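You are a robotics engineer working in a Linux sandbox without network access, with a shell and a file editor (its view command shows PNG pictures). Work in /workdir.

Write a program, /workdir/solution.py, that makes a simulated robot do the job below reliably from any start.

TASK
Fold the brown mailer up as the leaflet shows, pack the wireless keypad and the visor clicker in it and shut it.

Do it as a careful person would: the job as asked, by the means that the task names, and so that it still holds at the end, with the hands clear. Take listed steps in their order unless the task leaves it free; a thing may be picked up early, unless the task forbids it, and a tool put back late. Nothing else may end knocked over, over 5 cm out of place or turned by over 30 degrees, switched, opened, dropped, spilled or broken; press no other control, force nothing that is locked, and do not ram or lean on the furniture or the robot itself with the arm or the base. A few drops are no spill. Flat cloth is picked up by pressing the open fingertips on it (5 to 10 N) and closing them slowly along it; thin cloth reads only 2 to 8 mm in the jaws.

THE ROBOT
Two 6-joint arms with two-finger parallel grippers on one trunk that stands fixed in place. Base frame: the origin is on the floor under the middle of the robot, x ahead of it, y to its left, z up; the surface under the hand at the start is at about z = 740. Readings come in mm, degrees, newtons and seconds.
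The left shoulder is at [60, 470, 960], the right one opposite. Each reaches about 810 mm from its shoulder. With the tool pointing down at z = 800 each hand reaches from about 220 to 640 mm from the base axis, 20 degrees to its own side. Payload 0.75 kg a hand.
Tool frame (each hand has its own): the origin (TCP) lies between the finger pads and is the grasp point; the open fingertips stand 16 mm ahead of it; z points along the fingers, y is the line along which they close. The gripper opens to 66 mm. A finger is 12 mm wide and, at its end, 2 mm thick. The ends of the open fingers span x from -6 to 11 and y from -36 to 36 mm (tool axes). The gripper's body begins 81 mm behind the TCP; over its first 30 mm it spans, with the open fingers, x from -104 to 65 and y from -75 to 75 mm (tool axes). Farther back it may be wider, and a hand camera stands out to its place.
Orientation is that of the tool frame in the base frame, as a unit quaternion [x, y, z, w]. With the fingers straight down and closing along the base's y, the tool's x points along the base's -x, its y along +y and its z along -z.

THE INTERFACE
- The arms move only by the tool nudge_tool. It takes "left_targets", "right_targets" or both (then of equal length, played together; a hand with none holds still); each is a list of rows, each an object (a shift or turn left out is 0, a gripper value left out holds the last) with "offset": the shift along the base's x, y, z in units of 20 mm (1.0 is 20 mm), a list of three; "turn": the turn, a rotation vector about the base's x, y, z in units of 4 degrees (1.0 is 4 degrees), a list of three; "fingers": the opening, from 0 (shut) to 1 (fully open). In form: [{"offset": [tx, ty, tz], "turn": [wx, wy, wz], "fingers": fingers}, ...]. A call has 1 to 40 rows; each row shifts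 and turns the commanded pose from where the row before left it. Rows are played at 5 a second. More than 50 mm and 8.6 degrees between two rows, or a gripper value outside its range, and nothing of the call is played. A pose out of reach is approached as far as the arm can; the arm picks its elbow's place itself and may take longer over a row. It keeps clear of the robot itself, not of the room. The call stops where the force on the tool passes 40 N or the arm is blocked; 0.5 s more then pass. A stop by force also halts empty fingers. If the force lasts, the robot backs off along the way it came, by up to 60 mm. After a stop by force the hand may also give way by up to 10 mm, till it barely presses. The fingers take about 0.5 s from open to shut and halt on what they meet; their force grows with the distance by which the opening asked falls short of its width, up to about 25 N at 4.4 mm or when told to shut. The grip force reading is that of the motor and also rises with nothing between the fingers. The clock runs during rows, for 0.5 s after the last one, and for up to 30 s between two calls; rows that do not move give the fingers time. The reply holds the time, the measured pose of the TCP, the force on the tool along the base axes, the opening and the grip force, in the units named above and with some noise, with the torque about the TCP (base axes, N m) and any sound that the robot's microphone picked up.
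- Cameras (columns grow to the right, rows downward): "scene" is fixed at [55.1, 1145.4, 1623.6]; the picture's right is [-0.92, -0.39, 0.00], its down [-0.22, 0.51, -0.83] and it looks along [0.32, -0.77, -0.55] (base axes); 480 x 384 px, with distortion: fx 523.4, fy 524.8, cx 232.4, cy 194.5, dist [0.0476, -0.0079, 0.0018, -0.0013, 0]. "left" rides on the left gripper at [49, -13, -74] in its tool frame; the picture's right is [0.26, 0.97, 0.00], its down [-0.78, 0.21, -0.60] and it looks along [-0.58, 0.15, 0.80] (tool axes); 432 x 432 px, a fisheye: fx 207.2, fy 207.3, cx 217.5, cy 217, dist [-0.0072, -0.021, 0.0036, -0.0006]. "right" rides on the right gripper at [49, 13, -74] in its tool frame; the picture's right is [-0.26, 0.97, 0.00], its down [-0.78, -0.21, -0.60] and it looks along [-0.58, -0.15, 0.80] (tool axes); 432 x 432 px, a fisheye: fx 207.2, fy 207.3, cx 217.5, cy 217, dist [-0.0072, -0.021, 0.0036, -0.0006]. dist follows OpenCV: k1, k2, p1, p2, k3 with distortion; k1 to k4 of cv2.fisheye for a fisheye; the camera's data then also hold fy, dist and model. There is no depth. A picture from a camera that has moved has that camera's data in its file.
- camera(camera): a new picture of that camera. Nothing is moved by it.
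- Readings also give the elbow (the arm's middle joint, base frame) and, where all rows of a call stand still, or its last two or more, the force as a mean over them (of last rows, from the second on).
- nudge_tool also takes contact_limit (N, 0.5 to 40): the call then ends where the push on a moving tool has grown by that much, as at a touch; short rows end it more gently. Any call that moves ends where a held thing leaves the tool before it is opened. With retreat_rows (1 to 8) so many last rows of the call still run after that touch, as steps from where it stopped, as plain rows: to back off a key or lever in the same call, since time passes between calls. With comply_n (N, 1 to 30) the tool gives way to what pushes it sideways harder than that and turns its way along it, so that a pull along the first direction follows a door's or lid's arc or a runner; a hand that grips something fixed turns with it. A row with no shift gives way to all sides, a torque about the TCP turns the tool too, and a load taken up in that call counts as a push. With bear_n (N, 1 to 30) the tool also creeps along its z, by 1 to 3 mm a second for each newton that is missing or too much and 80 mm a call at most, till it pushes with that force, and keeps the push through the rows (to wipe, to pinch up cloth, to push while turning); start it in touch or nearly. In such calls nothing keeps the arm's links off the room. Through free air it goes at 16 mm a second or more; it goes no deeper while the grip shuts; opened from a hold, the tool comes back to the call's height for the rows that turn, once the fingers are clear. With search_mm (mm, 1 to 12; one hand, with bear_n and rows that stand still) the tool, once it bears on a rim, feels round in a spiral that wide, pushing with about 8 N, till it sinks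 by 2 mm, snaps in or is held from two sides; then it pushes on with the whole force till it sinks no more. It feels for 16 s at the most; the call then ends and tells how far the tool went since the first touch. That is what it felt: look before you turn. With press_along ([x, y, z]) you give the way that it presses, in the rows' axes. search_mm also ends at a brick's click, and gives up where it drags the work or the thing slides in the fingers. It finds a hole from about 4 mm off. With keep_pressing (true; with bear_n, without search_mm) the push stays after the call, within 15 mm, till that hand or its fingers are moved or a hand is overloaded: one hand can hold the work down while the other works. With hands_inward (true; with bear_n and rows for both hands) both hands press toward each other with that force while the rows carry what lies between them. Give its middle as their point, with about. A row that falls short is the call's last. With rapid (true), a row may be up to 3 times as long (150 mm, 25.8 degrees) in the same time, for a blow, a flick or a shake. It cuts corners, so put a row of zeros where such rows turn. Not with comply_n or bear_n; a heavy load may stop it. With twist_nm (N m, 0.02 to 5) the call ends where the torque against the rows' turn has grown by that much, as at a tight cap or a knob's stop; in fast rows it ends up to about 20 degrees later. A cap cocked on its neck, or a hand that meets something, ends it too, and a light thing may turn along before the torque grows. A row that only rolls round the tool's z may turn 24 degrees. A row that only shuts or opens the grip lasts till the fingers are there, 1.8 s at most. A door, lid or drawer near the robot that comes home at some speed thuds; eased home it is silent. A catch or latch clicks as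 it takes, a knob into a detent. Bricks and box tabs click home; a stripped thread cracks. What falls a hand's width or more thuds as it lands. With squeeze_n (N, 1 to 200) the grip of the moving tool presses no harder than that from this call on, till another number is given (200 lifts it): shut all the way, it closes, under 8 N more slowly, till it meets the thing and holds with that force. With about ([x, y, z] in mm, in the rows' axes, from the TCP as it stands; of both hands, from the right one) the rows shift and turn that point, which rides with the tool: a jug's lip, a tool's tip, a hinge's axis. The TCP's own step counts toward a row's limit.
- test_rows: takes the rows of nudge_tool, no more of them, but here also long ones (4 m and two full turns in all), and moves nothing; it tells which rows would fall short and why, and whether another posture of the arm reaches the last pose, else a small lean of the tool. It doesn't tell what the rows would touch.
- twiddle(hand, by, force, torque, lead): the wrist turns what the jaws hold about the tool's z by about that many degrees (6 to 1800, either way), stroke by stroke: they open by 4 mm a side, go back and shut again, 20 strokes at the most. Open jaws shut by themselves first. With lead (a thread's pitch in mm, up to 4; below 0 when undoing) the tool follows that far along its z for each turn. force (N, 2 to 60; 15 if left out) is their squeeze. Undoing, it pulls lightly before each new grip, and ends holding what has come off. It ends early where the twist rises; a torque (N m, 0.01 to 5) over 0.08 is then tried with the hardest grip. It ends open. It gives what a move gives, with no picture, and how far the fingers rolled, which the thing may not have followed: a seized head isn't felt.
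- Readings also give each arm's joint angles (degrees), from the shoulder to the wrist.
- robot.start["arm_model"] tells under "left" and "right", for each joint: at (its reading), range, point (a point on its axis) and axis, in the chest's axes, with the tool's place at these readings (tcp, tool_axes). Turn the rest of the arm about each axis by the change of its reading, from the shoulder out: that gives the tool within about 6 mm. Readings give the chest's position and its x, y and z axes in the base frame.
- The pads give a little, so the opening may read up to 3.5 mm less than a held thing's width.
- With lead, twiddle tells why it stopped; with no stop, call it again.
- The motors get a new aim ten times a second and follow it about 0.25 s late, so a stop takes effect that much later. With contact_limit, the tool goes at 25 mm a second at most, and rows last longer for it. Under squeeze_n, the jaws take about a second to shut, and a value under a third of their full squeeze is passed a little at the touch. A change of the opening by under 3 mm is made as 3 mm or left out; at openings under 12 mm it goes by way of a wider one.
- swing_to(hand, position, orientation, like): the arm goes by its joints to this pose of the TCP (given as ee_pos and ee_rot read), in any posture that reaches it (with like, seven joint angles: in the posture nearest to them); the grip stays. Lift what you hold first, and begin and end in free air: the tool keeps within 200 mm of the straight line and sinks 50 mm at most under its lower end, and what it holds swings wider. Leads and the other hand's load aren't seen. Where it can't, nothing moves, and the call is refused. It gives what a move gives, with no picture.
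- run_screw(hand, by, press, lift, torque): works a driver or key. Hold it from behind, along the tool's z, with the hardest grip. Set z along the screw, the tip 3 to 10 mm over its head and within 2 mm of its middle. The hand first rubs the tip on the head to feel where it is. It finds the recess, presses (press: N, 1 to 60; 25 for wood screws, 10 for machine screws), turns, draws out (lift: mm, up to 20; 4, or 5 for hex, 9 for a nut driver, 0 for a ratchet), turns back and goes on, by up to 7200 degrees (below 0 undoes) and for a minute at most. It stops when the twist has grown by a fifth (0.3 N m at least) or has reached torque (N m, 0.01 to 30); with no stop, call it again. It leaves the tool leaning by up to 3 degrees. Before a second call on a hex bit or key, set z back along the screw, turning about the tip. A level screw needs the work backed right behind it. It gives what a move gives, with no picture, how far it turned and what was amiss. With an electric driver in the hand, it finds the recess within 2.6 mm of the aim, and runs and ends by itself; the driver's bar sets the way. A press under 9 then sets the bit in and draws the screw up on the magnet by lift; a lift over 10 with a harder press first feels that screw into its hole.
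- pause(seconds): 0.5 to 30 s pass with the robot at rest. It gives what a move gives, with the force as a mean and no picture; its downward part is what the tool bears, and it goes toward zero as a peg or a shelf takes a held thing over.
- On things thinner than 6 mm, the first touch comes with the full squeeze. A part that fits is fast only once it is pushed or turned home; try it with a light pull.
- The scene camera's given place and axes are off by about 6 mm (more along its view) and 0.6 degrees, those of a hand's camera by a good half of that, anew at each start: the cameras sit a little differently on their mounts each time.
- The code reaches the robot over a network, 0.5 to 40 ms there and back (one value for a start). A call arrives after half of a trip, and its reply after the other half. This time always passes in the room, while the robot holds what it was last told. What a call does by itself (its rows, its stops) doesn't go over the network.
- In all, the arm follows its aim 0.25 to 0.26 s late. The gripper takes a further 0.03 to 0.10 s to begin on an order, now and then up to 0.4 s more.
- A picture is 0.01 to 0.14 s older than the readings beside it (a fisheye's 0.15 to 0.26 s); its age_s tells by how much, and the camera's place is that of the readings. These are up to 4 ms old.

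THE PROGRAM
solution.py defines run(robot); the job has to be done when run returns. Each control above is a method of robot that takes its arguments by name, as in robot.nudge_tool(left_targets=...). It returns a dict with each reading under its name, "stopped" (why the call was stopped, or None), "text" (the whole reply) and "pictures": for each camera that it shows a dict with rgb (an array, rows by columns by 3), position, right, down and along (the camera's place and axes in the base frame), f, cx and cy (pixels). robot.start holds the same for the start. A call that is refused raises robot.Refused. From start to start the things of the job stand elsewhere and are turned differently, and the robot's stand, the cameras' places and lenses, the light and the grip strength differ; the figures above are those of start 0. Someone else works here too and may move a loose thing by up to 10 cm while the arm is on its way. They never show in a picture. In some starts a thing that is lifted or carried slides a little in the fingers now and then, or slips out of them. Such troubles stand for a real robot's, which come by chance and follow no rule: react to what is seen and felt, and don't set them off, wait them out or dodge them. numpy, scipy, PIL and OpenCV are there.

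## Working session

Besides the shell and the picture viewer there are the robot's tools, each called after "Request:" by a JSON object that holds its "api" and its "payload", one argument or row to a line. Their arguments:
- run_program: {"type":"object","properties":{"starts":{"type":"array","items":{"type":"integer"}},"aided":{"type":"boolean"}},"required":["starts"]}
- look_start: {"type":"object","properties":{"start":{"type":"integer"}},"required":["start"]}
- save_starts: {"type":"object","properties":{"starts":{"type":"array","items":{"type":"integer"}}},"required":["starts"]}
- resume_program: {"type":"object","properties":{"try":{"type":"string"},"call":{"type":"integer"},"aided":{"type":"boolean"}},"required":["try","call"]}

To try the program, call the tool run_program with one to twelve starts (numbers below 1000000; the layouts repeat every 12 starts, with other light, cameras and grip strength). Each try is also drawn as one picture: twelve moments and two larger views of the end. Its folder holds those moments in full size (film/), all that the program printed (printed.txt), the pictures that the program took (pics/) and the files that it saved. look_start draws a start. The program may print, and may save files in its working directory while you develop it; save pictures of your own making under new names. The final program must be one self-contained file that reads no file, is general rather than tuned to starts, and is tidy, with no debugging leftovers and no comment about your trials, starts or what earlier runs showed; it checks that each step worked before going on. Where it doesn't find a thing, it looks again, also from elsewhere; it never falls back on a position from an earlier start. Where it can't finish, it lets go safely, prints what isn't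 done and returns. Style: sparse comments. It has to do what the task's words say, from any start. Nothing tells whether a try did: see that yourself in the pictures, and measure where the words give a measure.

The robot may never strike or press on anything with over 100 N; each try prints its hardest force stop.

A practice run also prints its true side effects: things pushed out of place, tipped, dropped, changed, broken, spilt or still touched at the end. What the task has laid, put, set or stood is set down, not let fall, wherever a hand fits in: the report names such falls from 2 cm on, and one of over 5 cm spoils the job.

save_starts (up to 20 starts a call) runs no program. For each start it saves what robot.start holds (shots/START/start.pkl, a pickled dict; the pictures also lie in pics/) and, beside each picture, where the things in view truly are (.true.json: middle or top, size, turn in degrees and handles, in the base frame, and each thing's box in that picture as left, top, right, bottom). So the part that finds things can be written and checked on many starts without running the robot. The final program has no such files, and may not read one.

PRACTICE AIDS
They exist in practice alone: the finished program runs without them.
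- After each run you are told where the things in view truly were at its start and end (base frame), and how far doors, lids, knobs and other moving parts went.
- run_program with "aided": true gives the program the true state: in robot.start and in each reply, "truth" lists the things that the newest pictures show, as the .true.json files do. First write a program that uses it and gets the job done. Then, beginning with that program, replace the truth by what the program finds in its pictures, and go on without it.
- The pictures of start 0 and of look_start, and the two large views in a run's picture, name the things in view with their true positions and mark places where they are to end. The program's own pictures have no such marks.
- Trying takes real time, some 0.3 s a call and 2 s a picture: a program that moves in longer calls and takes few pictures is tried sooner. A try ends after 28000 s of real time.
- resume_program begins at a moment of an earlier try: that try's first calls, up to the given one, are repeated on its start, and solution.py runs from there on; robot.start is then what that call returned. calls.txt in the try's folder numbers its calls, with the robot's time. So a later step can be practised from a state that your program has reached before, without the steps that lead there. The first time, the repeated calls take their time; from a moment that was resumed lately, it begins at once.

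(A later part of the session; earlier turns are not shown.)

Request:
{"api": "run_program", "payload": {
  "starts": [132,133,134,135,136,137,138,139,140,141,142,143],
  "aided": true
}}

```text
start 132: the program ran to its end; ended at 337 s after 226 calls; force stops 0; side effects: none; picture: runs/082_start132/film.png
truly, at the start (base frame, mm): brown mailer middle [348.0, 23.0, 741.0], turned -118.0 degrees; wireless keypad middle [548.0, -341.0, 749.0], turned 74.0 degrees; brown mailer inside top [352.0, 21.0, 743.0], turned -118.0 degrees; visor clicker middle [425.0, 338.0, 748.0], turned -137.0 degrees; brown mailer left front ear middle [324.0, 161.0, 741.0], turned to -0.0 degrees (shut 90.0, open 0.0); brown mailer left wall top middle [420.0, 158.0, 741.0], turned to 0.0 degrees (shut 90.0, open 0.0); brown mailer left inner wall middle [435.0, 188.0, 741.0], turned to 0.0 degrees (shut 90.0, open 0.0); brown mailer left outer wall middle [404.0, 128.0, 741.0], turned to -0.0 degrees (shut 90.0, open 0.0); brown mailer right back ear middle [372.0, -114.0, 741.0], turned to 0.0 degrees (shut 90.0, open 0.0); brown mailer right wall top middle [276.0, -112.0, 741.0], turned to 0.0 degrees (shut 90.0, open 0.0); brown mailer right outer wall middle [292.0, -82.0, 741.0], turned to -0.0 degrees (shut 90.0, open 0.0); brown mailer right inner wall middle [261.0, -141.0, 741.0], turned to 0.0 degrees (shut 90.0, open 0.0); brown mailer left back ear middle [475.0, 80.0, 741.0], turned to 0.0 degrees (shut 90.0, open 0.0); brown mailer right lid wing middle [454.0, -146.0, 741.0], turned to 0.0 degrees (shut 90.0, open 0.0); brown mailer front wall middle [272.0, 64.0, 741.0], turned to 0.0 degrees (shut 90.0, open 0.0); brown mailer right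 front ear middle [221.0, -34.0, 741.0], turned to -0.0 degrees (shut 90.0, open 0.0)
truly, at the end (base frame, mm): brown mailer middle [401.0, -25.0, 742.0], turned -93.0 degrees; wireless keypad middle [545.0, -345.0, 749.0], turned 91.0 degrees; brown mailer inside top [405.0, -25.0, 743.0], turned -93.0 degrees; visor clicker middle [425.0, 338.0, 748.0], turned -137.0 degrees; brown mailer right inner wall middle [393.0, -211.0, 742.0], turned to -0.0 degrees (shut 90.0, open 0.0); mailer leaflet middle [654.0, 365.0, 873.0], turned -90.0 degrees; brown mailer right wall top middle [394.0, -177.0, 742.0], turned to 0.5 degrees (shut 90.0, open 0.0); brown mailer left inner wall middle [409.0, 161.0, 742.0], turned to -0.0 degrees (shut 90.0, open 0.0); brown mailer right outer wall middle [396.0, -144.0, 742.0], turned to -0.0 degrees (shut 90.0, open 0.0); brown mailer left wall top middle [408.0, 128.0, 742.0], turned to 0.7 degrees (shut 90.0, open 0.0); brown mailer right back ear middle [482.0, -138.0, 742.0], turned to 0.2 degrees (shut 90.0, open 0.0); brown mailer left outer wall middle [406.0, 94.0, 742.0], turned to 0.0 degrees (shut 90.0, open 0.0); brown mailer right front ear middle [310.0, -131.0, 742.0], turned to 0.2 degrees (shut 90.0, open 0.0); brown mailer left back ear middle [492.0, 81.0, 742.0], turned to 0.1 degrees (shut 90.0, open 0.0); brown mailer right lid wing middle [569.0, -132.0, 742.0], turned to 0.0 degrees (shut 90.0, open 0.0); brown mailer left front ear middle [320.0, 89.0, 742.0], turned to 0.0 degrees (shut 90.0, open 0.0)
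truly, parts that move: brown mailer left front ear turns from 90 (shut) to 0 (open) degrees: -0 at the start, -0 to -0 on the way, 0 at the end; brown mailer left wall top turns from 90 (shut) to 0 (open) degrees: 0 at the start, 0 to 0.7 on the way, 0.7 at the end; brown mailer left inner wall turns from 90 (shut) to 0 (open) degrees: 0 at the start, 0 to 0 on the way, -0 at the end; brown mailer left outer wall turns from 90 (shut) to 0 (open) degrees: -0 at the start, -0.1 to -0 on the way, 0 at the end; brown mailer right back ear turns from 90 (shut) to 0 (open) degrees: 0 at the start, 0 to 0.2 on the way, 0.2 at the end; brown mailer right wall top turns from 90 (shut) to 0 (open) degrees: 0 at the start, 0 to 0.5 on the way, 0.5 at the end; brown mailer right outer wall turns from 90 (shut) to 0 (open) degrees: -0 at the start, -0.1 to -0 on the way, -0 at the end; brown mailer right inner wall turns from 90 (shut) to 0 (open) degrees: 0 at the start, 0 to 0 on the way, -0 at the end
FAILED step 1 bring the mailer within reach at call 226 t 314

start 133: the program ran to its end; ended at 2009 s after 1295 calls; force stops 0; side effects: none; picture: runs/082_start133/film.png
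truly, at the start (base frame, mm): brown mailer middle [441.0, 10.0, 741.0], turned -153.0 degrees; wireless keypad middle [246.0, -273.0, 749.0], turned 178.0 degrees; brown mailer inside top [443.0, 6.0, 743.0], turned -153.0 degrees; visor clicker middle [696.0, 204.0, 748.0], turned -20.0 degrees; brown mailer right lid wing middle [432.0, -189.0, 741.0], turned to 0.0 degrees (shut 90.0, open 0.0); brown mailer right back ear middle [383.0, -116.0, 741.0], turned to 0.0 degrees (shut 90.0, open 0.0); brown mailer lid middle [520.0, -143.0, 741.0], turned to -0.0 degrees (shut 90.0, open 0.0); brown mailer tuck flap middle [558.0, -216.0, 741.0], turned to -0.0 degrees (shut 90.0, open 0.0); brown mailer back wall middle [481.0, -67.0, 741.0], turned to -0.0 degrees (shut 90.0, open 0.0); brown mailer right wall top middle [305.0, -60.0, 741.0], turned to 0.0 degrees (shut 90.0, open 0.0); brown mailer right outer wall middle [335.0, -45.0, 741.0], turned to -0.0 degrees (shut 90.0, open 0.0); brown mailer right inner wall middle [276.0, -75.0, 741.0], turned to 0.0 degrees (shut 90.0, open 0.0); brown mailer left lid wing middle [609.0, -98.0, 741.0], turned to 0.0 degrees (shut 90.0, open 0.0); brown mailer left back ear middle [578.0, -16.0, 741.0], turned to 0.0 degrees (shut 90.0, open 0.0); brown mailer right front ear middle [304.0, 36.0, 741.0], turned to -0.0 degrees (shut 90.0, open 0.0); brown mailer front wall middle [402.0, 87.0, 741.0], turned to 0.0 degrees (shut 90.0, open 0.0)
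truly, at the end (base frame, mm): brown mailer right wall top middle [386.0, -123.0, 802.0], turned to 93.7 degrees (shut 90.0, open 0.0); brown mailer left wall top middle [384.0, 48.0, 802.0], turned to 93.0 degrees (shut 90.0, open 0.0); brown mailer right outer wall middle [386.0, -126.0, 772.0], turned to 89.6 degrees (shut 90.0, open 0.0); brown mailer right lid wing middle [387.0, -115.0, 778.0], turned to 89.0 degrees (shut 90.0, open 0.0); brown mailer left outer wall middle [384.0, 51.0, 772.0], turned to 89.6 degrees (shut 90.0, open 0.0); brown mailer right inner wall middle [386.0, -119.0, 772.0], turned to 85.7 degrees (shut 90.0, open 0.0); brown mailer left lid wing middle [385.0, 40.0, 778.0], turned to 89.0 degrees (shut 90.0, open 0.0); brown mailer left inner wall middle [384.0, 44.0, 772.0], turned to 86.3 degrees (shut 90.0, open 0.0); brown mailer lid middle [385.0, -37.0, 800.0], turned to 91.3 degrees (shut 90.0, open 0.0); brown mailer front wall middle [328.0, -38.0, 772.0], turned to 89.3 degrees (shut 90.0, open 0.0); brown mailer back wall middle [441.0, -37.0, 772.0], turned to 91.1 degrees (shut 90.0, open 0.0)
truly, parts that move: brown mailer right lid wing turns from 90 (shut) to 0 (open) degrees: 0 at the start, -8.1 to 149.7 on the way, 89 at the end; brown mailer right back ear turns from 90 (shut) to 0 (open) degrees: 0 at the start, 0 to 144.6 on the way, 89.5 at the end; brown mailer lid turns from 90 (shut) to 0 (open) degrees: -0 at the start, -4.4 to 91.3 on the way, 91.3 at the end; brown mailer tuck flap turns from 90 (shut) to 0 (open) degrees: -0 at the start, -0.3 to 118.5 on the way, 88.3 at the end; brown mailer back wall turns from 90 (shut) to 0 (open) degrees: -0 at the start, -0 to 133.7 on the way, 91.1 at the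 end; brown mailer right wall top turns from 90 (shut) to 0 (open) degrees: 0 at the start, 0 to 99.1 on the way, 93.7 at the end; brown mailer right outer wall turns from 90 (shut) to 0 (open) degrees: -0 at the start, -0.1 to 90.4 on the way, 89.6 at the end; brown mailer right inner wall turns from 90 (shut) to 0 (open) degrees: 0 at the start, -0.1 to 110.8 on the way, 85.7 at the end
done, t 2009 cpu 105 stops 2 retries 0

start 134: the program ran to its end; ended at 1951 s after 1187 calls; force stops 0; side effects: none; picture: runs/082_start134/film.png
truly, at the start (base frame, mm): brown mailer middle [429.0, -14.0, 741.0], turned -140.0 degrees; wireless keypad middle [366.0, -286.0, 749.0], turned -157.0 degrees; brown mailer inside top [431.0, -17.0, 743.0], turned -140.0 degrees; visor clicker middle [715.0, 193.0, 748.0], turned -56.0 degrees; brown mailer right wall top middle [311.0, -112.0, 741.0], turned to 0.0 degrees (shut 90.0, open 0.0); brown mailer right inner wall middle [286.0, -133.0, 741.0], turned to 0.0 degrees (shut 90.0, open 0.0); brown mailer right outer wall middle [337.0, -90.0, 741.0], turned to -0.0 degrees (shut 90.0, open 0.0); brown mailer right back ear middle [399.0, -150.0, 741.0], turned to 0.0 degrees (shut 90.0, open 0.0); brown mailer right front ear middle [289.0, -19.0, 741.0], turned to -0.0 degrees (shut 90.0, open 0.0); brown mailer right lid wing middle [463.0, -211.0, 741.0], turned to 0.0 degrees (shut 90.0, open 0.0); brown mailer back wall middle [485.0, -81.0, 741.0], turned to -0.0 degrees (shut 90.0, open 0.0); brown mailer front wall middle [373.0, 53.0, 741.0], turned to 0.0 degrees (shut 90.0, open 0.0); brown mailer lid middle [539.0, -146.0, 741.0], turned to -0.0 degrees (shut 90.0, open 0.0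); brown mailer tuck flap middle [592.0, -209.0, 741.0], turned to -0.0 degrees (shut 90.0, open 0.0); brown mailer left back ear middle [568.0, -9.0, 741.0], turned to 0.0 degrees (shut 90.0, open 0.0); brown mailer left outer wall middle [520.0, 62.0, 741.0], turned to -0.0 degrees (shut 90.0, open 0.0)
truly, at the end (base frame, mm): brown mailer right wall top middle [394.0, -130.0, 802.0], turned to 92.5 degrees (shut 90.0, open 0.0); brown mailer left wall top middle [393.0, 41.0, 802.0], turned to 93.0 degrees (shut 90.0, open 0.0); brown mailer right outer wall middle [394.0, -133.0, 772.0], turned to 89.6 degrees (shut 90.0, open 0.0); brown mailer right lid wing middle [394.0, -122.0, 778.0], turned to 89.0 degrees (shut 90.0, open 0.0); brown mailer right inner wall middle [394.0, -126.0, 772.0], turned to 86.9 degrees (shut 90.0, open 0.0); brown mailer left outer wall middle [393.0, 44.0, 772.0], turned to 89.6 degrees (shut 90.0, open 0.0); brown mailer left lid wing middle [394.0, 33.0, 778.0], turned to 89.0 degrees (shut 90.0, open 0.0); brown mailer left inner wall middle [393.0, 37.0, 772.0], turned to 86.3 degrees (shut 90.0, open 0.0); brown mailer lid middle [394.0, -45.0, 800.0], turned to 91.5 degrees (shut 90.0, open 0.0); brown mailer front wall middle [336.0, -45.0, 772.0], turned to 89.4 degrees (shut 90.0, open 0.0); brown mailer back wall middle [449.0, -44.0, 772.0], turned to 90.9 degrees (shut 90.0, open 0.0)
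truly, parts that move: brown mailer right wall top turns from 90 (shut) to 0 (open) degrees: 0 at the start, -0.5 to 95 on the way, 92.5 at the end; brown mailer right inner wall turns from 90 (shut) to 0 (open) degrees: 0 at the start, -0.1 to 104.5 on the way, 86.9 at the end; brown mailer right outer wall turns from 90 (shut) to 0 (open) degrees: -0 at the start, -0.1 to 90.4 on the way, 89.6 at the end; brown mailer right back ear turns from 90 (shut) to 0 (open) degrees: 0 at the start, -0.3 to 142.3 on the way, 89.5 at the end; brown mailer right front ear turns from 90 (shut) to 0 (open) degrees: -0 at the start, -72.7 to 144.2 on the way, 89.5 at the end; brown mailer right lid wing turns from 90 (shut) to 0 (open) degrees: 0 at the start, -5.2 to 147.8 on the way, 89 at the end; brown mailer back wall turns from 90 (shut) to 0 (open) degrees: -0 at the start, -0 to 133 on the way, 90.9 at the end; brown mailer front wall turns from 90 (shut) to 0 (open) degrees: 0 at the start, 0 to 159.3 on the way, 89.4 at the end
done, t 1951 cpu 102 stops 3 retries 1

start 135: the program ran to its end; ended at 1894 s after 1145 calls; force stops 1, the hardest at 40 N; side effects: none; picture: runs/082_start135/film.png
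truly, at the start (base frame, mm): brown mailer middle [339.0, -68.0, 741.0], turned -140.0 degrees; wireless keypad middle [284.0, -339.0, 749.0], turned 80.0 degrees; brown mailer inside top [341.0, -71.0, 743.0], turned -140.0 degrees; visor clicker middle [663.0, 124.0, 748.0], turned -143.0 degrees; brown mailer tuck flap middle [502.0, -263.0, 741.0], turned to -0.0 degrees (shut 90.0, open 0.0); brown mailer right lid wing middle [374.0, -265.0, 741.0], turned to 0.0 degrees (shut 90.0, open 0.0); brown mailer lid middle [450.0, -200.0, 741.0], turned to -0.0 degrees (shut 90.0, open 0.0); brown mailer back wall middle [395.0, -135.0, 741.0], turned to -0.0 degrees (shut 90.0, open 0.0); brown mailer right back ear middle [310.0, -205.0, 741.0], turned to 0.0 degrees (shut 90.0, open 0.0); brown mailer left lid wing middle [526.0, -137.0, 741.0], turned to 0.0 degrees (shut 90.0, open 0.0); brown mailer left front ear middle [368.0, 68.0, 741.0], turned to -0.0 degrees (shut 90.0, open 0.0); brown mailer left back ear middle [478.0, -63.0, 741.0], turned to 0.0 degrees (shut 90.0, open 0.0); brown mailer front wall middle [283.0, -2.0, 741.0], turned to 0.0 degrees (shut 90.0, open 0.0); brown mailer left outer wall middle [430.0, 8.0, 741.0], turned to -0.0 degrees (shut 90.0, open 0.0); brown mailer right outer wall middle [248.0, -145.0, 741.0], turned to -0.0 degrees (shut 90.0, open 0.0); brown mailer left wall top middle [456.0, 30.0, 741.0], turned to 0.0 degrees (shut 90.0, open 0.0)
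truly, at the end (base frame, mm): brown mailer left wall top middle [337.0, 63.0, 802.0], turned to 92.4 degrees (shut 90.0, open 0.0); brown mailer right wall top middle [342.0, -107.0, 802.0], turned to 93.2 degrees (shut 90.0, open 0.0); brown mailer left outer wall middle [337.0, 67.0, 772.0], turned to 89.6 degrees (shut 90.0, open 0.0); brown mailer left lid wing middle [338.0, 55.0, 778.0], turned to 89.0 degrees (shut 90.0, open 0.0); brown mailer right outer wall middle [342.0, -110.0, 772.0], turned to 89.6 degrees (shut 90.0, open 0.0); brown mailer left inner wall middle [337.0, 59.0, 772.0], turned to 86.9 degrees (shut 90.0, open 0.0); brown mailer right lid wing middle [343.0, -99.0, 778.0], turned to 89.0 degrees (shut 90.0, open 0.0); brown mailer right inner wall middle [342.0, -103.0, 772.0], turned to 86.1 degrees (shut 90.0, open 0.0); brown mailer lid middle [340.0, -22.0, 800.0], turned to 91.2 degrees (shut 90.0, open 0.0); brown mailer front wall middle [283.0, -24.0, 772.0], turned to 89.2 degrees (shut 90.0, open 0.0); brown mailer tuck flap middle [286.0, -24.0, 771.0], turned to 88.4 degrees (shut 90.0, open 0.0); brown mailer back wall middle [395.0, -20.0, 772.0], turned to 91.2 degrees (shut 90.0, open 0.0)
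truly, parts that move: brown mailer tuck flap turns from 90 (shut) to 0 (open) degrees: -0 at the start, -0 to 116 on the way, 88.4 at the end; brown mailer right lid wing turns from 90 (shut) to 0 (open) degrees: 0 at the start, -2.7 to 147.1 on the way, 89 at the end; brown mailer lid turns from 90 (shut) to 0 (open) degrees: -0 at the start, -3.4 to 91.2 on the way, 91.2 at the end; brown mailer back wall turns from 90 (shut) to 0 (open) degrees: -0 at the start, -0 to 130 on the way, 91.2 at the end; brown mailer right back ear turns from 90 (shut) to 0 (open) degrees: 0 at the start, -0.2 to 142.8 on the way, 89.5 at the end; brown mailer left lid wing turns from 90 (shut) to 0 (open) degrees: 0 at the start, 0 to 146 on the way, 89 at the end; brown mailer left front ear turns from 90 (shut) to 0 (open) degrees: -0 at the start, -74.6 to 142.3 on the way, 89.5 at the end; brown mailer left back ear turns from 90 (shut) to 0 (open) degrees: 0 at the start, -0.2 to 143.4 on the way, 89.5 at the end
done, t 1894 cpu 99 stops 3 retries 1

start 136: the program ran to its end; ended at 2045 s after 1266 calls; force stops 1, the hardest at 40 N; side effects: none; picture: runs/082_start136/film.png
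truly, at the start (base frame, mm): brown mailer middle [313.0, 128.0, 741.0], turned -108.0 degrees; wireless keypad middle [417.0, -181.0, 749.0], turned 27.0 degrees; brown mailer inside top [316.0, 127.0, 743.0], turned -108.0 degrees; visor clicker middle [473.0, 342.0, 748.0], turned -15.0 degrees; brown mailer right inner wall middle [255.0, -48.0, 741.0], turned to 0.0 degrees (shut 90.0, open 0.0); brown mailer right wall top middle [265.0, -17.0, 741.0], turned to 0.0 degrees (shut 90.0, open 0.0); brown mailer right outer wall middle [275.0, 15.0, 741.0], turned to -0.0 degrees (shut 90.0, open 0.0); brown mailer right back ear middle [360.0, -3.0, 741.0], turned to 0.0 degrees (shut 90.0, open 0.0); mailer leaflet middle [654.0, 465.0, 873.0], turned -90.0 degrees; brown mailer right front ear middle [197.0, 51.0, 741.0], turned to -0.0 degrees (shut 90.0, open 0.0); brown mailer left inner wall middle [371.0, 305.0, 741.0], turned to 0.0 degrees (shut 90.0, open 0.0); brown mailer right lid wing middle [446.0, -20.0, 741.0], turned to 0.0 degrees (shut 90.0, open 0.0); brown mailer left wall top middle [360.0, 274.0, 741.0], turned to 0.0 degrees (shut 90.0, open 0.0); brown mailer back wall middle [395.0, 101.0, 741.0], turned to -0.0 degrees (shut 90.0, open 0.0); brown mailer left outer wall middle [350.0, 242.0, 741.0], turned to -0.0 degrees (shut 90.0, open 0.0); brown mailer left back ear middle [428.0, 206.0, 741.0], turned to 0.0 degrees (shut 90.0, open 0.0)
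truly, at the end (base frame, mm): brown mailer left wall top middle [333.0, 83.0, 802.0], turned to 92.9 degrees (shut 90.0, open 0.0); brown mailer right wall top middle [328.0, -87.0, 802.0], turned to 93.1 degrees (shut 90.0, open 0.0); brown mailer left outer wall middle [334.0, 87.0, 772.0], turned to 89.6 degrees (shut 90.0, open 0.0); brown mailer left lid wing middle [334.0, 75.0, 778.0], turned to 89.0 degrees (shut 90.0, open 0.0); brown mailer right outer wall middle [328.0, -90.0, 772.0], turned to 89.6 degrees (shut 90.0, open 0.0); brown mailer left inner wall middle [333.0, 79.0, 772.0], turned to 86.4 degrees (shut 90.0, open 0.0); brown mailer right lid wing middle [329.0, -79.0, 778.0], turned to 89.0 degrees (shut 90.0, open 0.0); brown mailer right inner wall middle [328.0, -83.0, 772.0], turned to 86.3 degrees (shut 90.0, open 0.0); brown mailer lid middle [331.0, -2.0, 800.0], turned to 91.2 degrees (shut 90.0, open 0.0); brown mailer front wall middle [274.0, 0.0, 772.0], turned to 89.2 degrees (shut 90.0, open 0.0); mailer leaflet middle [654.0, 465.0, 873.0], turned -90.0 degrees
truly, parts that move: brown mailer right inner wall turns from 90 (shut) to 0 (open) degrees: 0 at the start, -0.1 to 110.7 on the way, 86.3 at the end; brown mailer right wall top turns from 90 (shut) to 0 (open) degrees: 0 at the start, 0 to 98.7 on the way, 93.1 at the end; brown mailer right outer wall turns from 90 (shut) to 0 (open) degrees: -0 at the start, -0.1 to 90.4 on the way, 89.6 at the end; brown mailer right back ear turns from 90 (shut) to 0 (open) degrees: 0 at the start, 0 to 143.5 on the way, 89.5 at the end; brown mailer right front ear turns from 90 (shut) to 0 (open) degrees: -0 at the start, -76 to 147.1 on the way, 89.5 at the end; brown mailer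 left inner wall turns from 90 (shut) to 0 (open) degrees: 0 at the start, -0.1 to 110.3 on the way, 86.4 at the end; brown mailer right lid wing turns from 90 (shut) to 0 (open) degrees: 0 at the start, -7.6 to 148 on the way, 89 at the end; brown mailer left wall top turns from 90 (shut) to 0 (open) degrees: 0 at the start, 0 to 99.3 on the way, 92.9 at the end
done, t 2045 cpu 116 stops 4 retries 2

start 137: the program ran to its end; ended at 1726 s after 1034 calls; force stops 0; side effects: none; picture: runs/082_start137/film.png
truly, at the start (base frame, mm): brown mailer middle [357.0, 73.0, 741.0], turned -106.0 degrees; wireless keypad middle [471.0, -181.0, 749.0], turned -104.0 degrees; brown mailer inside top [360.0, 72.0, 743.0], turned -106.0 degrees; visor clicker middle [456.0, 426.0, 748.0], turned -152.0 degrees; brown mailer right outer wall middle [324.0, -41.0, 741.0], turned to -0.0 degrees (shut 90.0, open 0.0); brown mailer right wall top middle [315.0, -74.0, 741.0], turned to 0.0 degrees (shut 90.0, open 0.0); brown mailer right back ear middle [409.0, -56.0, 741.0], turned to 0.0 degrees (shut 90.0, open 0.0); brown mailer right inner wall middle [306.0, -106.0, 741.0], turned to 0.0 degrees (shut 90.0, open 0.0); brown mailer left inner wall middle [407.0, 252.0, 741.0], turned to 0.0 degrees (shut 90.0, open 0.0); brown mailer right front ear middle [244.0, -9.0, 741.0], turned to -0.0 degrees (shut 90.0, open 0.0); brown mailer left wall top middle [398.0, 220.0, 741.0], turned to 0.0 degrees (shut 90.0, open 0.0); brown mailer back wall middle [440.0, 50.0, 741.0], turned to -0.0 degrees (shut 90.0, open 0.0); brown mailer right lid wing middle [496.0, -69.0, 741.0], turned to 0.0 degrees (shut 90.0, open 0.0); brown mailer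 left outer wall middle [389.0, 188.0, 741.0], turned to -0.0 degrees (shut 90.0, open 0.0); brown mailer front wall middle [273.0, 97.0, 741.0], turned to 0.0 degrees (shut 90.0, open 0.0); brown mailer left front ear middle [304.0, 202.0, 741.0], turned to -0.0 degrees (shut 90.0, open 0.0)
truly, at the end (base frame, mm): brown mailer left wall top middle [338.0, 83.0, 802.0], turned to 92.9 degrees (shut 90.0, open 0.0); brown mailer right wall top middle [332.0, -88.0, 802.0], turned to 92.3 degrees (shut 90.0, open 0.0); brown mailer left outer wall middle [338.0, 86.0, 772.0], turned to 89.6 degrees (shut 90.0, open 0.0); brown mailer left lid wing middle [339.0, 75.0, 778.0], turned to 89.0 degrees (shut 90.0, open 0.0); brown mailer right outer wall middle [332.0, -91.0, 772.0], turned to 89.6 degrees (shut 90.0, open 0.0); brown mailer left inner wall middle [338.0, 79.0, 772.0], turned to 86.4 degrees (shut 90.0, open 0.0); brown mailer right lid wing middle [333.0, -80.0, 778.0], turned to 89.1 degrees (shut 90.0, open 0.0); brown mailer right inner wall middle [332.0, -84.0, 772.0], turned to 87.1 degrees (shut 90.0, open 0.0); brown mailer lid middle [335.0, -2.0, 800.0], turned to 91.3 degrees (shut 90.0, open 0.0); brown mailer front wall middle [278.0, 0.0, 772.0], turned to 89.3 degrees (shut 90.0, open 0.0); brown mailer back wall middle [391.0, -4.0, 772.0], turned to 91.1 degrees (shut 90.0, open 0.0); mailer leaflet middle [654.0, 465.0, 873.0], turned -90.0 degrees
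truly, parts that move: brown mailer right outer wall turns from 90 (shut) to 0 (open) degrees: -0 at the start, -2.6 to 90.4 on the way, 89.6 at the end; brown mailer right wall top turns from 90 (shut) to 0 (open) degrees: 0 at the start, 0 to 99.4 on the way, 92.3 at the end; brown mailer right back ear turns from 90 (shut) to 0 (open) degrees: 0 at the start, 0 to 144.7 on the way, 89.5 at the end; brown mailer right inner wall turns from 90 (shut) to 0 (open) degrees: 0 at the start, -0.1 to 110.2 on the way, 87.1 at the end; brown mailer left inner wall turns from 90 (shut) to 0 (open) degrees: 0 at the start, -0.1 to 106.7 on the way, 86.4 at the end; brown mailer right front ear turns from 90 (shut) to 0 (open) degrees: -0 at the start, -73.8 to 148.8 on the way, 89.5 at the end; brown mailer left wall top turns from 90 (shut) to 0 (open) degrees: 0 at the start, 0 to 99.4 on the way, 92.9 at the end; brown mailer back wall turns from 90 (shut) to 0 (open) degrees: -0 at the start, -0 to 131.1 on the way, 91.1 at the end
done, t 1726 cpu 98 stops 2 retries 0

start 138: the program ran to its end; ended at 1842 s after 1123 calls; force stops 0; side effects: none; picture: runs/082_start138/film.png
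truly, at the start (base frame, mm): brown mailer middle [331.0, 96.0, 741.0], turned -111.0 degrees; wireless keypad middle [470.0, -185.0, 749.0], turned 13.0 degrees; brown mailer inside top [334.0, 94.0, 743.0], turned -111.0 degrees; visor clicker middle [436.0, 369.0, 748.0], turned 82.0 degrees; brown mailer right outer wall middle [288.0, -15.0, 741.0], turned to -0.0 degrees (shut 90.0, open 0.0); brown mailer right wall top middle [275.0, -47.0, 741.0], turned to 0.0 degrees (shut 90.0, open 0.0); brown mailer right inner wall middle [263.0, -78.0, 741.0], turned to 0.0 degrees (shut 90.0, open 0.0); brown mailer right front ear middle [211.0, 24.0, 741.0], turned to -0.0 degrees (shut 90.0, open 0.0); brown mailer right back ear middle [371.0, -38.0, 741.0], turned to 0.0 degrees (shut 90.0, open 0.0); brown mailer left inner wall middle [398.0, 269.0, 741.0], turned to 0.0 degrees (shut 90.0, open 0.0); brown mailer front wall middle [250.0, 127.0, 741.0], turned to 0.0 degrees (shut 90.0, open 0.0); brown mailer left wall top middle [386.0, 238.0, 741.0], turned to 0.0 degrees (shut 90.0, open 0.0); brown mailer back wall middle [412.0, 64.0, 741.0], turned to -0.0 degrees (shut 90.0, open 0.0); brown mailer left outer wall middle [374.0, 206.0, 741.0], turned to -0.0 degrees (shut 90.0, open 0.0); brown mailer right lid wing middle [456.0, -60.0, 741.0], turned to 0.0 degrees (shut 90.0, open 0.0); brown mailer left front ear middle [291.0, 229.0, 741.0], turned to -0.0 degrees (shut 90.0, open 0.0)
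truly, at the end (base frame, mm): brown mailer left wall top middle [332.0, 79.0, 802.0], turned to 93.7 degrees (shut 90.0, open 0.0); brown mailer right wall top middle [323.0, -91.0, 802.0], turned to 93.1 degrees (shut 90.0, open 0.0); brown mailer left outer wall middle [332.0, 82.0, 772.0], turned to 89.6 degrees (shut 90.0, open 0.0); brown mailer right outer wall middle [323.0, -94.0, 772.0], turned to 89.6 degrees (shut 90.0, open 0.0); brown mailer left lid wing middle [332.0, 71.0, 778.0], turned to 90.6 degrees (shut 90.0, open 0.0); brown mailer left inner wall middle [332.0, 75.0, 772.0], turned to 85.6 degrees (shut 90.0, open 0.0); brown mailer right lid wing middle [324.0, -83.0, 778.0], turned to 89.0 degrees (shut 90.0, open 0.0); brown mailer right inner wall middle [323.0, -87.0, 772.0], turned to 86.2 degrees (shut 90.0, open 0.0); brown mailer lid middle [328.0, -6.0, 800.0], turned to 91.5 degrees (shut 90.0, open 0.0); brown mailer front wall middle [271.0, -3.0, 772.0], turned to 89.4 degrees (shut 90.0, open 0.0); mailer leaflet middle [654.0, 465.0, 873.0], turned -90.0 degrees
truly, parts that move: brown mailer right outer wall turns from 90 (shut) to 0 (open) degrees: -0 at the start, -0.1 to 90.4 on the way, 89.6 at the end; brown mailer right wall top turns from 90 (shut) to 0 (open) degrees: 0 at the start, 0 to 99.2 on the way, 93.1 at the end; brown mailer right inner wall turns from 90 (shut) to 0 (open) degrees: 0 at the start, 0 to 108.4 on the way, 86.2 at the end; brown mailer right front ear turns from 90 (shut) to 0 (open) degrees: -0 at the start, -72.2 to 148 on the way, 89.5 at the end; brown mailer right back ear turns from 90 (shut) to 0 (open) degrees: 0 at the start, 0 to 141.6 on the way, 89.5 at the end; brown mailer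 left inner wall turns from 90 (shut) to 0 (open) degrees: 0 at the start, -0.1 to 106.4 on the way, 85.6 at the end; brown mailer front wall turns from 90 (shut) to 0 (open) degrees: 0 at the start, 0 to 159.1 on the way, 89.4 at the end; brown mailer left wall top turns from 90 (shut) to 0 (open) degrees: 0 at the start, 0 to 99.5 on the way, 93.7 at the end
done, t 1842 cpu 108 stops 0 retries 0

start 139: the program ran to its end; ended at 1841 s after 1104 calls; force stops 0; side effects: none; picture: runs/082_start139/film.png
truly, at the start (base frame, mm): brown mailer middle [315.0, 5.0, 741.0], turned -84.0 degrees; wireless keypad middle [530.0, -281.0, 749.0], turned -144.0 degrees; brown mailer inside top [319.0, 5.0, 743.0], turned -84.0 degrees; visor clicker middle [429.0, 254.0, 748.0], turned 108.0 degrees; brown mailer right inner wall middle [333.0, -181.0, 741.0], turned to 0.0 degrees (shut 90.0, open 0.0); brown mailer right wall top middle [330.0, -148.0, 741.0], turned to 0.0 degrees (shut 90.0, open 0.0); brown mailer right outer wall middle [327.0, -114.0, 741.0], turned to -0.0 degrees (shut 90.0, open 0.0); brown mailer left outer wall middle [303.0, 123.0, 741.0], turned to -0.0 degrees (shut 90.0, open 0.0); brown mailer left wall top middle [300.0, 157.0, 741.0], turned to 0.0 degrees (shut 90.0, open 0.0); brown mailer left back ear middle [389.0, 122.0, 741.0], turned to 0.0 degrees (shut 90.0, open 0.0); brown mailer right back ear middle [411.0, -96.0, 741.0], turned to 0.0 degrees (shut 90.0, open 0.0); brown mailer left inner wall middle [296.0, 190.0, 741.0], turned to 0.0 degrees (shut 90.0, open 0.0); brown mailer left front ear middle [219.0, 105.0, 741.0], turned to -0.0 degrees (shut 90.0, open 0.0); brown mailer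 right front ear middle [240.0, -113.0, 741.0], turned to -0.0 degrees (shut 90.0, open 0.0); brown mailer back wall middle [401.0, 13.0, 741.0], turned to -0.0 degrees (shut 90.0, open 0.0); brown mailer left lid wing middle [477.0, 121.0, 741.0], turned to 0.0 degrees (shut 90.0, open 0.0)
truly, at the end (base frame, mm): brown mailer left wall top middle [338.0, 79.0, 802.0], turned to 93.1 degrees (shut 90.0, open 0.0); brown mailer right wall top middle [334.0, -91.0, 802.0], turned to 92.8 degrees (shut 90.0, open 0.0); brown mailer left outer wall middle [338.0, 83.0, 772.0], turned to 89.6 degrees (shut 90.0, open 0.0); brown mailer right outer wall middle [334.0, -94.0, 772.0], turned to 89.6 degrees (shut 90.0, open 0.0); brown mailer left lid wing middle [338.0, 71.0, 778.0], turned to 89.0 degrees (shut 90.0, open 0.0); brown mailer left inner wall middle [338.0, 75.0, 772.0], turned to 86.3 degrees (shut 90.0, open 0.0); brown mailer right lid wing middle [336.0, -83.0, 778.0], turned to 89.0 degrees (shut 90.0, open 0.0); brown mailer right inner wall middle [335.0, -87.0, 772.0], turned to 86.6 degrees (shut 90.0, open 0.0); brown mailer lid middle [337.0, -6.0, 800.0], turned to 91.5 degrees (shut 90.0, open 0.0); brown mailer front wall middle [279.0, -5.0, 772.0], turned to 89.3 degrees (shut 90.0, open 0.0); brown mailer back wall middle [392.0, -7.0, 772.0], turned to 90.9 degrees (shut 90.0, open 0.0); mailer leaflet middle [659.0, 360.0, 873.0], turned -89.0 degrees
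truly, parts that move: brown mailer right inner wall turns from 90 (shut) to 0 (open) degrees: 0 at the start, -0.1 to 113.1 on the way, 86.6 at the end; brown mailer right wall top turns from 90 (shut) to 0 (open) degrees: 0 at the start, 0 to 97.8 on the way, 92.8 at the end; brown mailer right outer wall turns from 90 (shut) to 0 (open) degrees: -0 at the start, -0.2 to 90.4 on the way, 89.6 at the end; brown mailer left outer wall turns from 90 (shut) to 0 (open) degrees: -0 at the start, -0.1 to 90.4 on the way, 89.6 at the end; brown mailer left wall top turns from 90 (shut) to 0 (open) degrees: 0 at the start, 0 to 99.5 on the way, 93.1 at the end; brown mailer left back ear turns from 90 (shut) to 0 (open) degrees: 0 at the start, -0.1 to 142.6 on the way, 89.5 at the end; brown mailer right back ear turns from 90 (shut) to 0 (open) degrees: 0 at the start, 0 to 143.8 on the way, 89.5 at the end; brown mailer left inner wall turns from 90 (shut) to 0 (open) degrees: 0 at the start, -0.1 to 110.9 on the way, 86.3 at the end
done, t 1841 cpu 108 stops 2 retries 0

start 140: the program ran to its end; ended at 1704 s after 1027 calls; force stops 0; side effects: none; picture: runs/082_start140/film.png
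truly, at the start (base frame, mm): brown mailer middle [326.0, 230.0, 741.0], turned -111.0 degrees; wireless keypad middle [424.0, -112.0, 749.0], turned -139.0 degrees; brown mailer inside top [330.0, 228.0, 743.0], turned -111.0 degrees; visor clicker middle [478.0, 490.0, 748.0], turned -10.0 degrees; brown mailer right inner wall middle [260.0, 56.0, 741.0], turned to 0.0 degrees (shut 90.0, open 0.0); brown mailer right wall top middle [272.0, 87.0, 741.0], turned to 0.0 degrees (shut 90.0, open 0.0); brown mailer right outer wall middle [284.0, 118.0, 741.0], turned to -0.0 degrees (shut 90.0, open 0.0); brown mailer right back ear middle [367.0, 96.0, 741.0], turned to 0.0 degrees (shut 90.0, open 0.0); brown mailer right front ear middle [207.0, 158.0, 741.0], turned to -0.0 degrees (shut 90.0, open 0.0); brown mailer right lid wing middle [453.0, 75.0, 741.0], turned to 0.0 degrees (shut 90.0, open 0.0); brown mailer left inner wall middle [393.0, 404.0, 741.0], turned to 0.0 degrees (shut 90.0, open 0.0); brown mailer left wall top middle [381.0, 372.0, 741.0], turned to 0.0 degrees (shut 90.0, open 0.0); brown mailer left outer wall middle [369.0, 341.0, 741.0], turned to -0.0 degrees (shut 90.0, open 0.0); brown mailer left front ear middle [286.0, 363.0, 741.0], turned to -0.0 degrees (shut 90.0, open 0.0); brown mailer back wall middle [408.0, 199.0, 741.0], turned to -0.0 degrees (shut 90.0, open 0.0); brown mailer left back ear middle [446.0, 302.0, 741.0], turned to 0.0 degrees (shut 90.0, open 0.0)
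truly, at the end (base frame, mm): brown mailer left wall top middle [343.0, 81.0, 802.0], turned to 94.6 degrees (shut 90.0, open 0.0); brown mailer right wall top middle [342.0, -90.0, 802.0], turned to 93.2 degrees (shut 90.0, open 0.0); brown mailer left outer wall middle [343.0, 84.0, 772.0], turned to 89.6 degrees (shut 90.0, open 0.0); brown mailer right outer wall middle [342.0, -93.0, 772.0], turned to 89.6 degrees (shut 90.0, open 0.0); brown mailer left lid wing middle [344.0, 73.0, 778.0], turned to 89.0 degrees (shut 90.0, open 0.0); brown mailer right lid wing middle [343.0, -82.0, 778.0], turned to 89.2 degrees (shut 90.0, open 0.0); brown mailer left inner wall middle [343.0, 77.0, 772.0], turned to 84.7 degrees (shut 90.0, open 0.0); brown mailer right inner wall middle [342.0, -86.0, 772.0], turned to 86.1 degrees (shut 90.0, open 0.0); brown mailer lid middle [343.0, -4.0, 800.0], turned to 91.5 degrees (shut 90.0, open 0.0); brown mailer front wall middle [286.0, -4.0, 772.0], turned to 89.4 degrees (shut 90.0, open 0.0); brown mailer back wall middle [399.0, -5.0, 772.0], turned to 90.9 degrees (shut 90.0, open 0.0)
truly, parts that move: brown mailer right inner wall turns from 90 (shut) to 0 (open) degrees: 0 at the start, -0.1 to 99.8 on the way, 86.1 at the end; brown mailer right wall top turns from 90 (shut) to 0 (open) degrees: 0 at the start, 0 to 99.3 on the way, 93.2 at the end; brown mailer right outer wall turns from 90 (shut) to 0 (open) degrees: -0 at the start, -0.3 to 90.4 on the way, 89.6 at the end; brown mailer right back ear turns from 90 (shut) to 0 (open) degrees: 0 at the start, 0 to 142.2 on the way, 89.5 at the end; brown mailer right front ear turns from 90 (shut) to 0 (open) degrees: -0 at the start, -73.2 to 146.8 on the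 way, 89.5 at the end; brown mailer right lid wing turns from 90 (shut) to 0 (open) degrees: 0 at the start, -4.7 to 150.5 on the way, 89.2 at the end; brown mailer left inner wall turns from 90 (shut) to 0 (open) degrees: 0 at the start, -0.1 to 108.2 on the way, 84.7 at the end; brown mailer left wall top turns from 90 (shut) to 0 (open) degrees: 0 at the start, 0 to 99.5 on the way, 94.6 at the end
done, t 1704 cpu 91 stops 4 retries 0

start 141: the program ran to its end; ended at 1745 s after 1041 calls; force stops 0; side effects: none; picture: runs/082_start141/film.png
truly, at the start (base frame, mm): brown mailer middle [309.0, 34.0, 741.0], turned -94.0 degrees; wireless keypad middle [499.0, -308.0, 749.0], turned -143.0 degrees; brown mailer inside top [313.0, 33.0, 743.0], turned -94.0 degrees; visor clicker middle [303.0, 350.0, 748.0], turned 119.0 degrees; brown mailer right back ear middle [386.0, -82.0, 741.0], turned to 0.0 degrees (shut 90.0, open 0.0); brown mailer right outer wall middle [300.0, -85.0, 741.0], turned to -0.0 degrees (shut 90.0, open 0.0); brown mailer right wall top middle [298.0, -119.0, 741.0], turned to 0.0 degrees (shut 90.0, open 0.0); brown mailer right inner wall middle [295.0, -152.0, 741.0], turned to 0.0 degrees (shut 90.0, open 0.0); brown mailer left outer wall middle [319.0, 152.0, 741.0], turned to -0.0 degrees (shut 90.0, open 0.0); brown mailer left wall top middle [321.0, 186.0, 741.0], turned to 0.0 degrees (shut 90.0, open 0.0); brown mailer back wall middle [396.0, 27.0, 741.0], turned to -0.0 degrees (shut 90.0, open 0.0); brown mailer right lid wing middle [474.0, -79.0, 741.0], turned to 0.0 degrees (shut 90.0, open 0.0); brown mailer right front ear middle [216.0, -69.0, 741.0], turned to -0.0 degrees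 (shut 90.0, open 0.0); brown mailer left inner wall middle [324.0, 219.0, 741.0], turned to 0.0 degrees (shut 90.0, open 0.0); brown mailer left back ear middle [403.0, 137.0, 741.0], turned to 0.0 degrees (shut 90.0, open 0.0); brown mailer left front ear middle [233.0, 150.0, 741.0], turned to -0.0 degrees (shut 90.0, open 0.0)
truly, at the end (base frame, mm): brown mailer left wall top middle [341.0, 79.0, 802.0], turned to 93.0 degrees (shut 90.0, open 0.0); brown mailer right wall top middle [340.0, -92.0, 802.0], turned to 92.4 degrees (shut 90.0, open 0.0); brown mailer left outer wall middle [341.0, 82.0, 772.0], turned to 89.6 degrees (shut 90.0, open 0.0); brown mailer left lid wing middle [342.0, 71.0, 778.0], turned to 89.0 degrees (shut 90.0, open 0.0); brown mailer right outer wall middle [340.0, -95.0, 772.0], turned to 89.6 degrees (shut 90.0, open 0.0); brown mailer left inner wall middle [341.0, 75.0, 772.0], turned to 86.3 degrees (shut 90.0, open 0.0); brown mailer right lid wing middle [341.0, -84.0, 778.0], turned to 90.0 degrees (shut 90.0, open 0.0); brown mailer right inner wall middle [340.0, -88.0, 772.0], turned to 86.9 degrees (shut 90.0, open 0.0); brown mailer lid middle [341.0, -7.0, 800.0], turned to 91.3 degrees (shut 90.0, open 0.0); brown mailer front wall middle [284.0, -6.0, 772.0], turned to 89.3 degrees (shut 90.0, open 0.0); mailer leaflet middle [654.0, 365.0, 873.0], turned -90.0 degrees
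truly, parts that move: brown mailer right back ear turns from 90 (shut) to 0 (open) degrees: 0 at the start, 0 to 140.4 on the way, 89.5 at the end; brown mailer right outer wall turns from 90 (shut) to 0 (open) degrees: -0 at the start, -0.1 to 90.4 on the way, 89.6 at the end; brown mailer right wall top turns from 90 (shut) to 0 (open) degrees: 0 at the start, -1.7 to 98.1 on the way, 92.4 at the end; brown mailer right inner wall turns from 90 (shut) to 0 (open) degrees: 0 at the start, 0 to 99.6 on the way, 86.9 at the end; brown mailer left outer wall turns from 90 (shut) to 0 (open) degrees: -0 at the start, -0.1 to 90.4 on the way, 89.6 at the end; brown mailer left wall top turns from 90 (shut) to 0 (open) degrees: 0 at the start, -0.1 to 99.6 on the way, 93 at the end; brown mailer back wall turns from 90 (shut) to 0 (open) degrees: -0 at the start, -0 to 129.6 on the way, 91.1 at the end; brown mailer right lid wing turns from 90 (shut) to 0 (open) degrees: 0 at the start, -2 to 151.9 on the way, 90 at the end
done, t 1745 cpu 96 stops 4 retries 0

start 142: the program ran to its end; ended at 1877 s after 1171 calls; force stops 0; side effects: none; picture: runs/082_start142/film.png
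truly, at the start (base frame, mm): brown mailer middle [442.0, -7.0, 741.0], turned -145.0 degrees; wireless keypad middle [355.0, -295.0, 749.0], turned -79.0 degrees; brown mailer inside top [444.0, -11.0, 743.0], turned -145.0 degrees; visor clicker middle [677.0, 215.0, 748.0], turned -93.0 degrees; brown mailer right back ear middle [402.0, -141.0, 741.0], turned to 0.0 degrees (shut 90.0, open 0.0); brown mailer right lid wing middle [461.0, -206.0, 741.0], turned to 0.0 degrees (shut 90.0, open 0.0); brown mailer right inner wall middle [290.0, -115.0, 741.0], turned to 0.0 degrees (shut 90.0, open 0.0); brown mailer right wall top middle [317.0, -96.0, 741.0], turned to 0.0 degrees (shut 90.0, open 0.0); brown mailer right outer wall middle [345.0, -77.0, 741.0], turned to -0.0 degrees (shut 90.0, open 0.0); brown mailer back wall middle [492.0, -78.0, 741.0], turned to -0.0 degrees (shut 90.0, open 0.0); brown mailer lid middle [542.0, -148.0, 741.0], turned to -0.0 degrees (shut 90.0, open 0.0); brown mailer right front ear middle [303.0, -1.0, 741.0], turned to -0.0 degrees (shut 90.0, open 0.0); brown mailer tuck flap middle [589.0, -214.0, 741.0], turned to -0.0 degrees (shut 90.0, open 0.0); brown mailer front wall middle [392.0, 63.0, 741.0], turned to 0.0 degrees (shut 90.0, open 0.0); brown mailer left lid wing middle [623.0, -91.0, 741.0], turned to 0.0 degrees (shut 90.0, open 0.0); brown mailer left back ear middle [581.0, -13.0, 741.0], turned to 0.0 degrees (shut 90.0, open 0.0)
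truly, at the end (base frame, mm): brown mailer right wall top middle [401.0, -121.0, 802.0], turned to 93.3 degrees (shut 90.0, open 0.0); brown mailer left wall top middle [397.0, 49.0, 802.0], turned to 92.9 degrees (shut 90.0, open 0.0); brown mailer right outer wall middle [401.0, -124.0, 772.0], turned to 89.6 degrees (shut 90.0, open 0.0); brown mailer right lid wing middle [402.0, -113.0, 778.0], turned to 89.0 degrees (shut 90.0, open 0.0); brown mailer right inner wall middle [401.0, -117.0, 772.0], turned to 86.1 degrees (shut 90.0, open 0.0); brown mailer left outer wall middle [397.0, 53.0, 772.0], turned to 89.6 degrees (shut 90.0, open 0.0); brown mailer left lid wing middle [398.0, 42.0, 778.0], turned to 89.0 degrees (shut 90.0, open 0.0); brown mailer left inner wall middle [398.0, 46.0, 772.0], turned to 86.4 degrees (shut 90.0, open 0.0); brown mailer lid middle [400.0, -36.0, 800.0], turned to 91.4 degrees (shut 90.0, open 0.0); brown mailer front wall middle [342.0, -37.0, 772.0], turned to 89.3 degrees (shut 90.0, open 0.0); brown mailer back wall middle [455.0, -34.0, 772.0], turned to 91.1 degrees (shut 90.0, open 0.0)
truly, parts that move: brown mailer right back ear turns from 90 (shut) to 0 (open) degrees: 0 at the start, 0 to 142.3 on the way, 89.5 at the end; brown mailer right lid wing turns from 90 (shut) to 0 (open) degrees: 0 at the start, -5.6 to 144.4 on the way, 89 at the end; brown mailer right inner wall turns from 90 (shut) to 0 (open) degrees: 0 at the start, 0 to 109.9 on the way, 86.1 at the end; brown mailer right wall top turns from 90 (shut) to 0 (open) degrees: 0 at the start, 0 to 98.5 on the way, 93.3 at the end; brown mailer right outer wall turns from 90 (shut) to 0 (open) degrees: -0 at the start, -0.2 to 90.4 on the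 way, 89.6 at the end; brown mailer back wall turns from 90 (shut) to 0 (open) degrees: -0 at the start, -0 to 132.7 on the way, 91.1 at the end; brown mailer lid turns from 90 (shut) to 0 (open) degrees: -0 at the start, -3.6 to 91.4 on the way, 91.4 at the end; brown mailer right front ear turns from 90 (shut) to 0 (open) degrees: -0 at the start, -72.8 to 148 on the way, 89.5 at the end
done, t 1877 cpu 104 stops 1 retries 0

start 143: the program ran to its end; ended at 4342 s after 2403 calls; force stops 0; side effects: wj mailer is still touched; picture: runs/082_start143/film.png
truly, at the start (base frame, mm): brown mailer middle [240.0, 119.0, 741.0], turned -88.0 degrees; wireless keypad middle [450.0, -162.0, 749.0], turned 43.0 degrees; brown mailer inside top [244.0, 120.0, 743.0], turned -88.0 degrees; visor clicker middle [347.0, 335.0, 748.0], turned 41.0 degrees; brown mailer right back ear middle [330.0, 13.0, 741.0], turned to 0.0 degrees (shut 90.0, open 0.0); mailer leaflet middle [554.0, 415.0, 873.0], turned -90.0 degrees; brown mailer right lid wing middle [417.0, 27.0, 742.0], turned to 0.0 degrees (shut 90.0, open 0.0); brown mailer right wall top middle [246.0, -33.0, 742.0], turned to -0.0 degrees (shut 90.0, open 0.0); brown mailer right outer wall middle [245.0, 0.0, 742.0], turned to 0.0 degrees (shut 90.0, open 0.0); brown mailer right inner wall middle [247.0, -67.0, 742.0], turned to 0.0 degrees (shut 90.0, open 0.0); brown mailer back wall middle [327.0, 123.0, 741.0], turned to 0.0 degrees (shut 90.0, open 0.0); brown mailer left inner wall middle [233.0, 305.0, 742.0], turned to 0.0 degrees (shut 90.0, open 0.0); brown mailer lid middle [412.0, 126.0, 742.0], turned to 0.0 degrees (shut 90.0, open 0.0); brown mailer left back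 ear middle [321.0, 232.0, 742.0], turned to 0.0 degrees (shut 90.0, open 0.0); brown mailer left wall top middle [234.0, 272.0, 742.0], turned to -0.0 degrees (shut 90.0, open 0.0); brown mailer left lid wing middle [409.0, 225.0, 742.0], turned to 0.0 degrees (shut 90.0, open 0.0)
truly, at the end (base frame, mm): brown mailer middle [332.0, -35.0, 741.0], turned -91.0 degrees; wireless keypad middle [358.0, -46.0, 752.0], turned -1.0 degrees; brown mailer inside top [336.0, -35.0, 743.0], turned -91.0 degrees; visor clicker middle [306.0, -2.0, 751.0], turned 179.0 degrees; brown mailer front wall middle [275.0, -34.0, 772.0], turned to 90.0 degrees (shut 90.0, open 0.0); brown mailer right inner wall middle [331.0, -116.0, 772.0], turned to 87.2 degrees (shut 90.0, open 0.0); brown mailer right outer wall middle [331.0, -123.0, 772.0], turned to 89.5 degrees (shut 90.0, open 0.0); brown mailer right wall top middle [331.0, -120.0, 802.0], turned to 92.1 degrees (shut 90.0, open 0.0); brown mailer right back ear middle [363.0, -120.0, 771.0], turned to 89.5 degrees (shut 90.0, open 0.0); brown mailer back wall middle [389.0, -35.0, 772.0], turned to 89.4 degrees (shut 90.0, open 0.0); brown mailer left inner wall middle [333.0, 47.0, 772.0], turned to 86.5 degrees (shut 90.0, open 0.0); brown mailer left front ear middle [301.0, 51.0, 771.0], turned to 89.5 degrees (shut 90.0, open 0.0); brown mailer left outer wall middle [333.0, 54.0, 772.0], turned to 89.6 degrees (shut 90.0, open 0.0); brown mailer left wall top middle [333.0, 51.0, 802.0], turned to 92.8 degrees (shut 90.0, open 0.0); brown mailer left back ear middle [365.0, 50.0, 771.0], turned to 89.5 degrees (shut 90.0, open 0.0); brown mailer lid middle [391.0, -35.0, 857.0], turned to -1.5 degrees (shut 90.0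, open 0.0)
truly, parts that move: brown mailer right back ear turns from 90 (shut) to 0 (open) degrees: 0 at the start, -0.2 to 143.6 on the way, 89.5 at the end; brown mailer right lid wing turns from 90 (shut) to 0 (open) degrees: 0 at the start, -1.4 to 0.2 on the way, -0.3 at the end; brown mailer right wall top turns from 90 (shut) to 0 (open) degrees: -0 at the start, -0.9 to 99.2 on the way, 92.1 at the end; brown mailer right outer wall turns from 90 (shut) to 0 (open) degrees: 0 at the start, -0.2 to 90.4 on the way, 89.5 at the end; brown mailer right inner wall turns from 90 (shut) to 0 (open) degrees: 0 at the start, -0.8 to 107.3 on the way, 87.2 at the end; brown mailer back wall turns from 90 (shut) to 0 (open) degrees: 0 at the start, -0.1 to 132.2 on the way, 89.4 at the end; brown mailer left inner wall turns from 90 (shut) to 0 (open) degrees: 0 at the start, -0.1 to 99.5 on the way, 86.5 at the end; brown mailer lid turns from 90 (shut) to 0 (open) degrees: 0 at the start, -5.5 to 0.1 on the way, -1.5 at the end
FAILED step 11 fold the left wing at call 2403 t 4336
```

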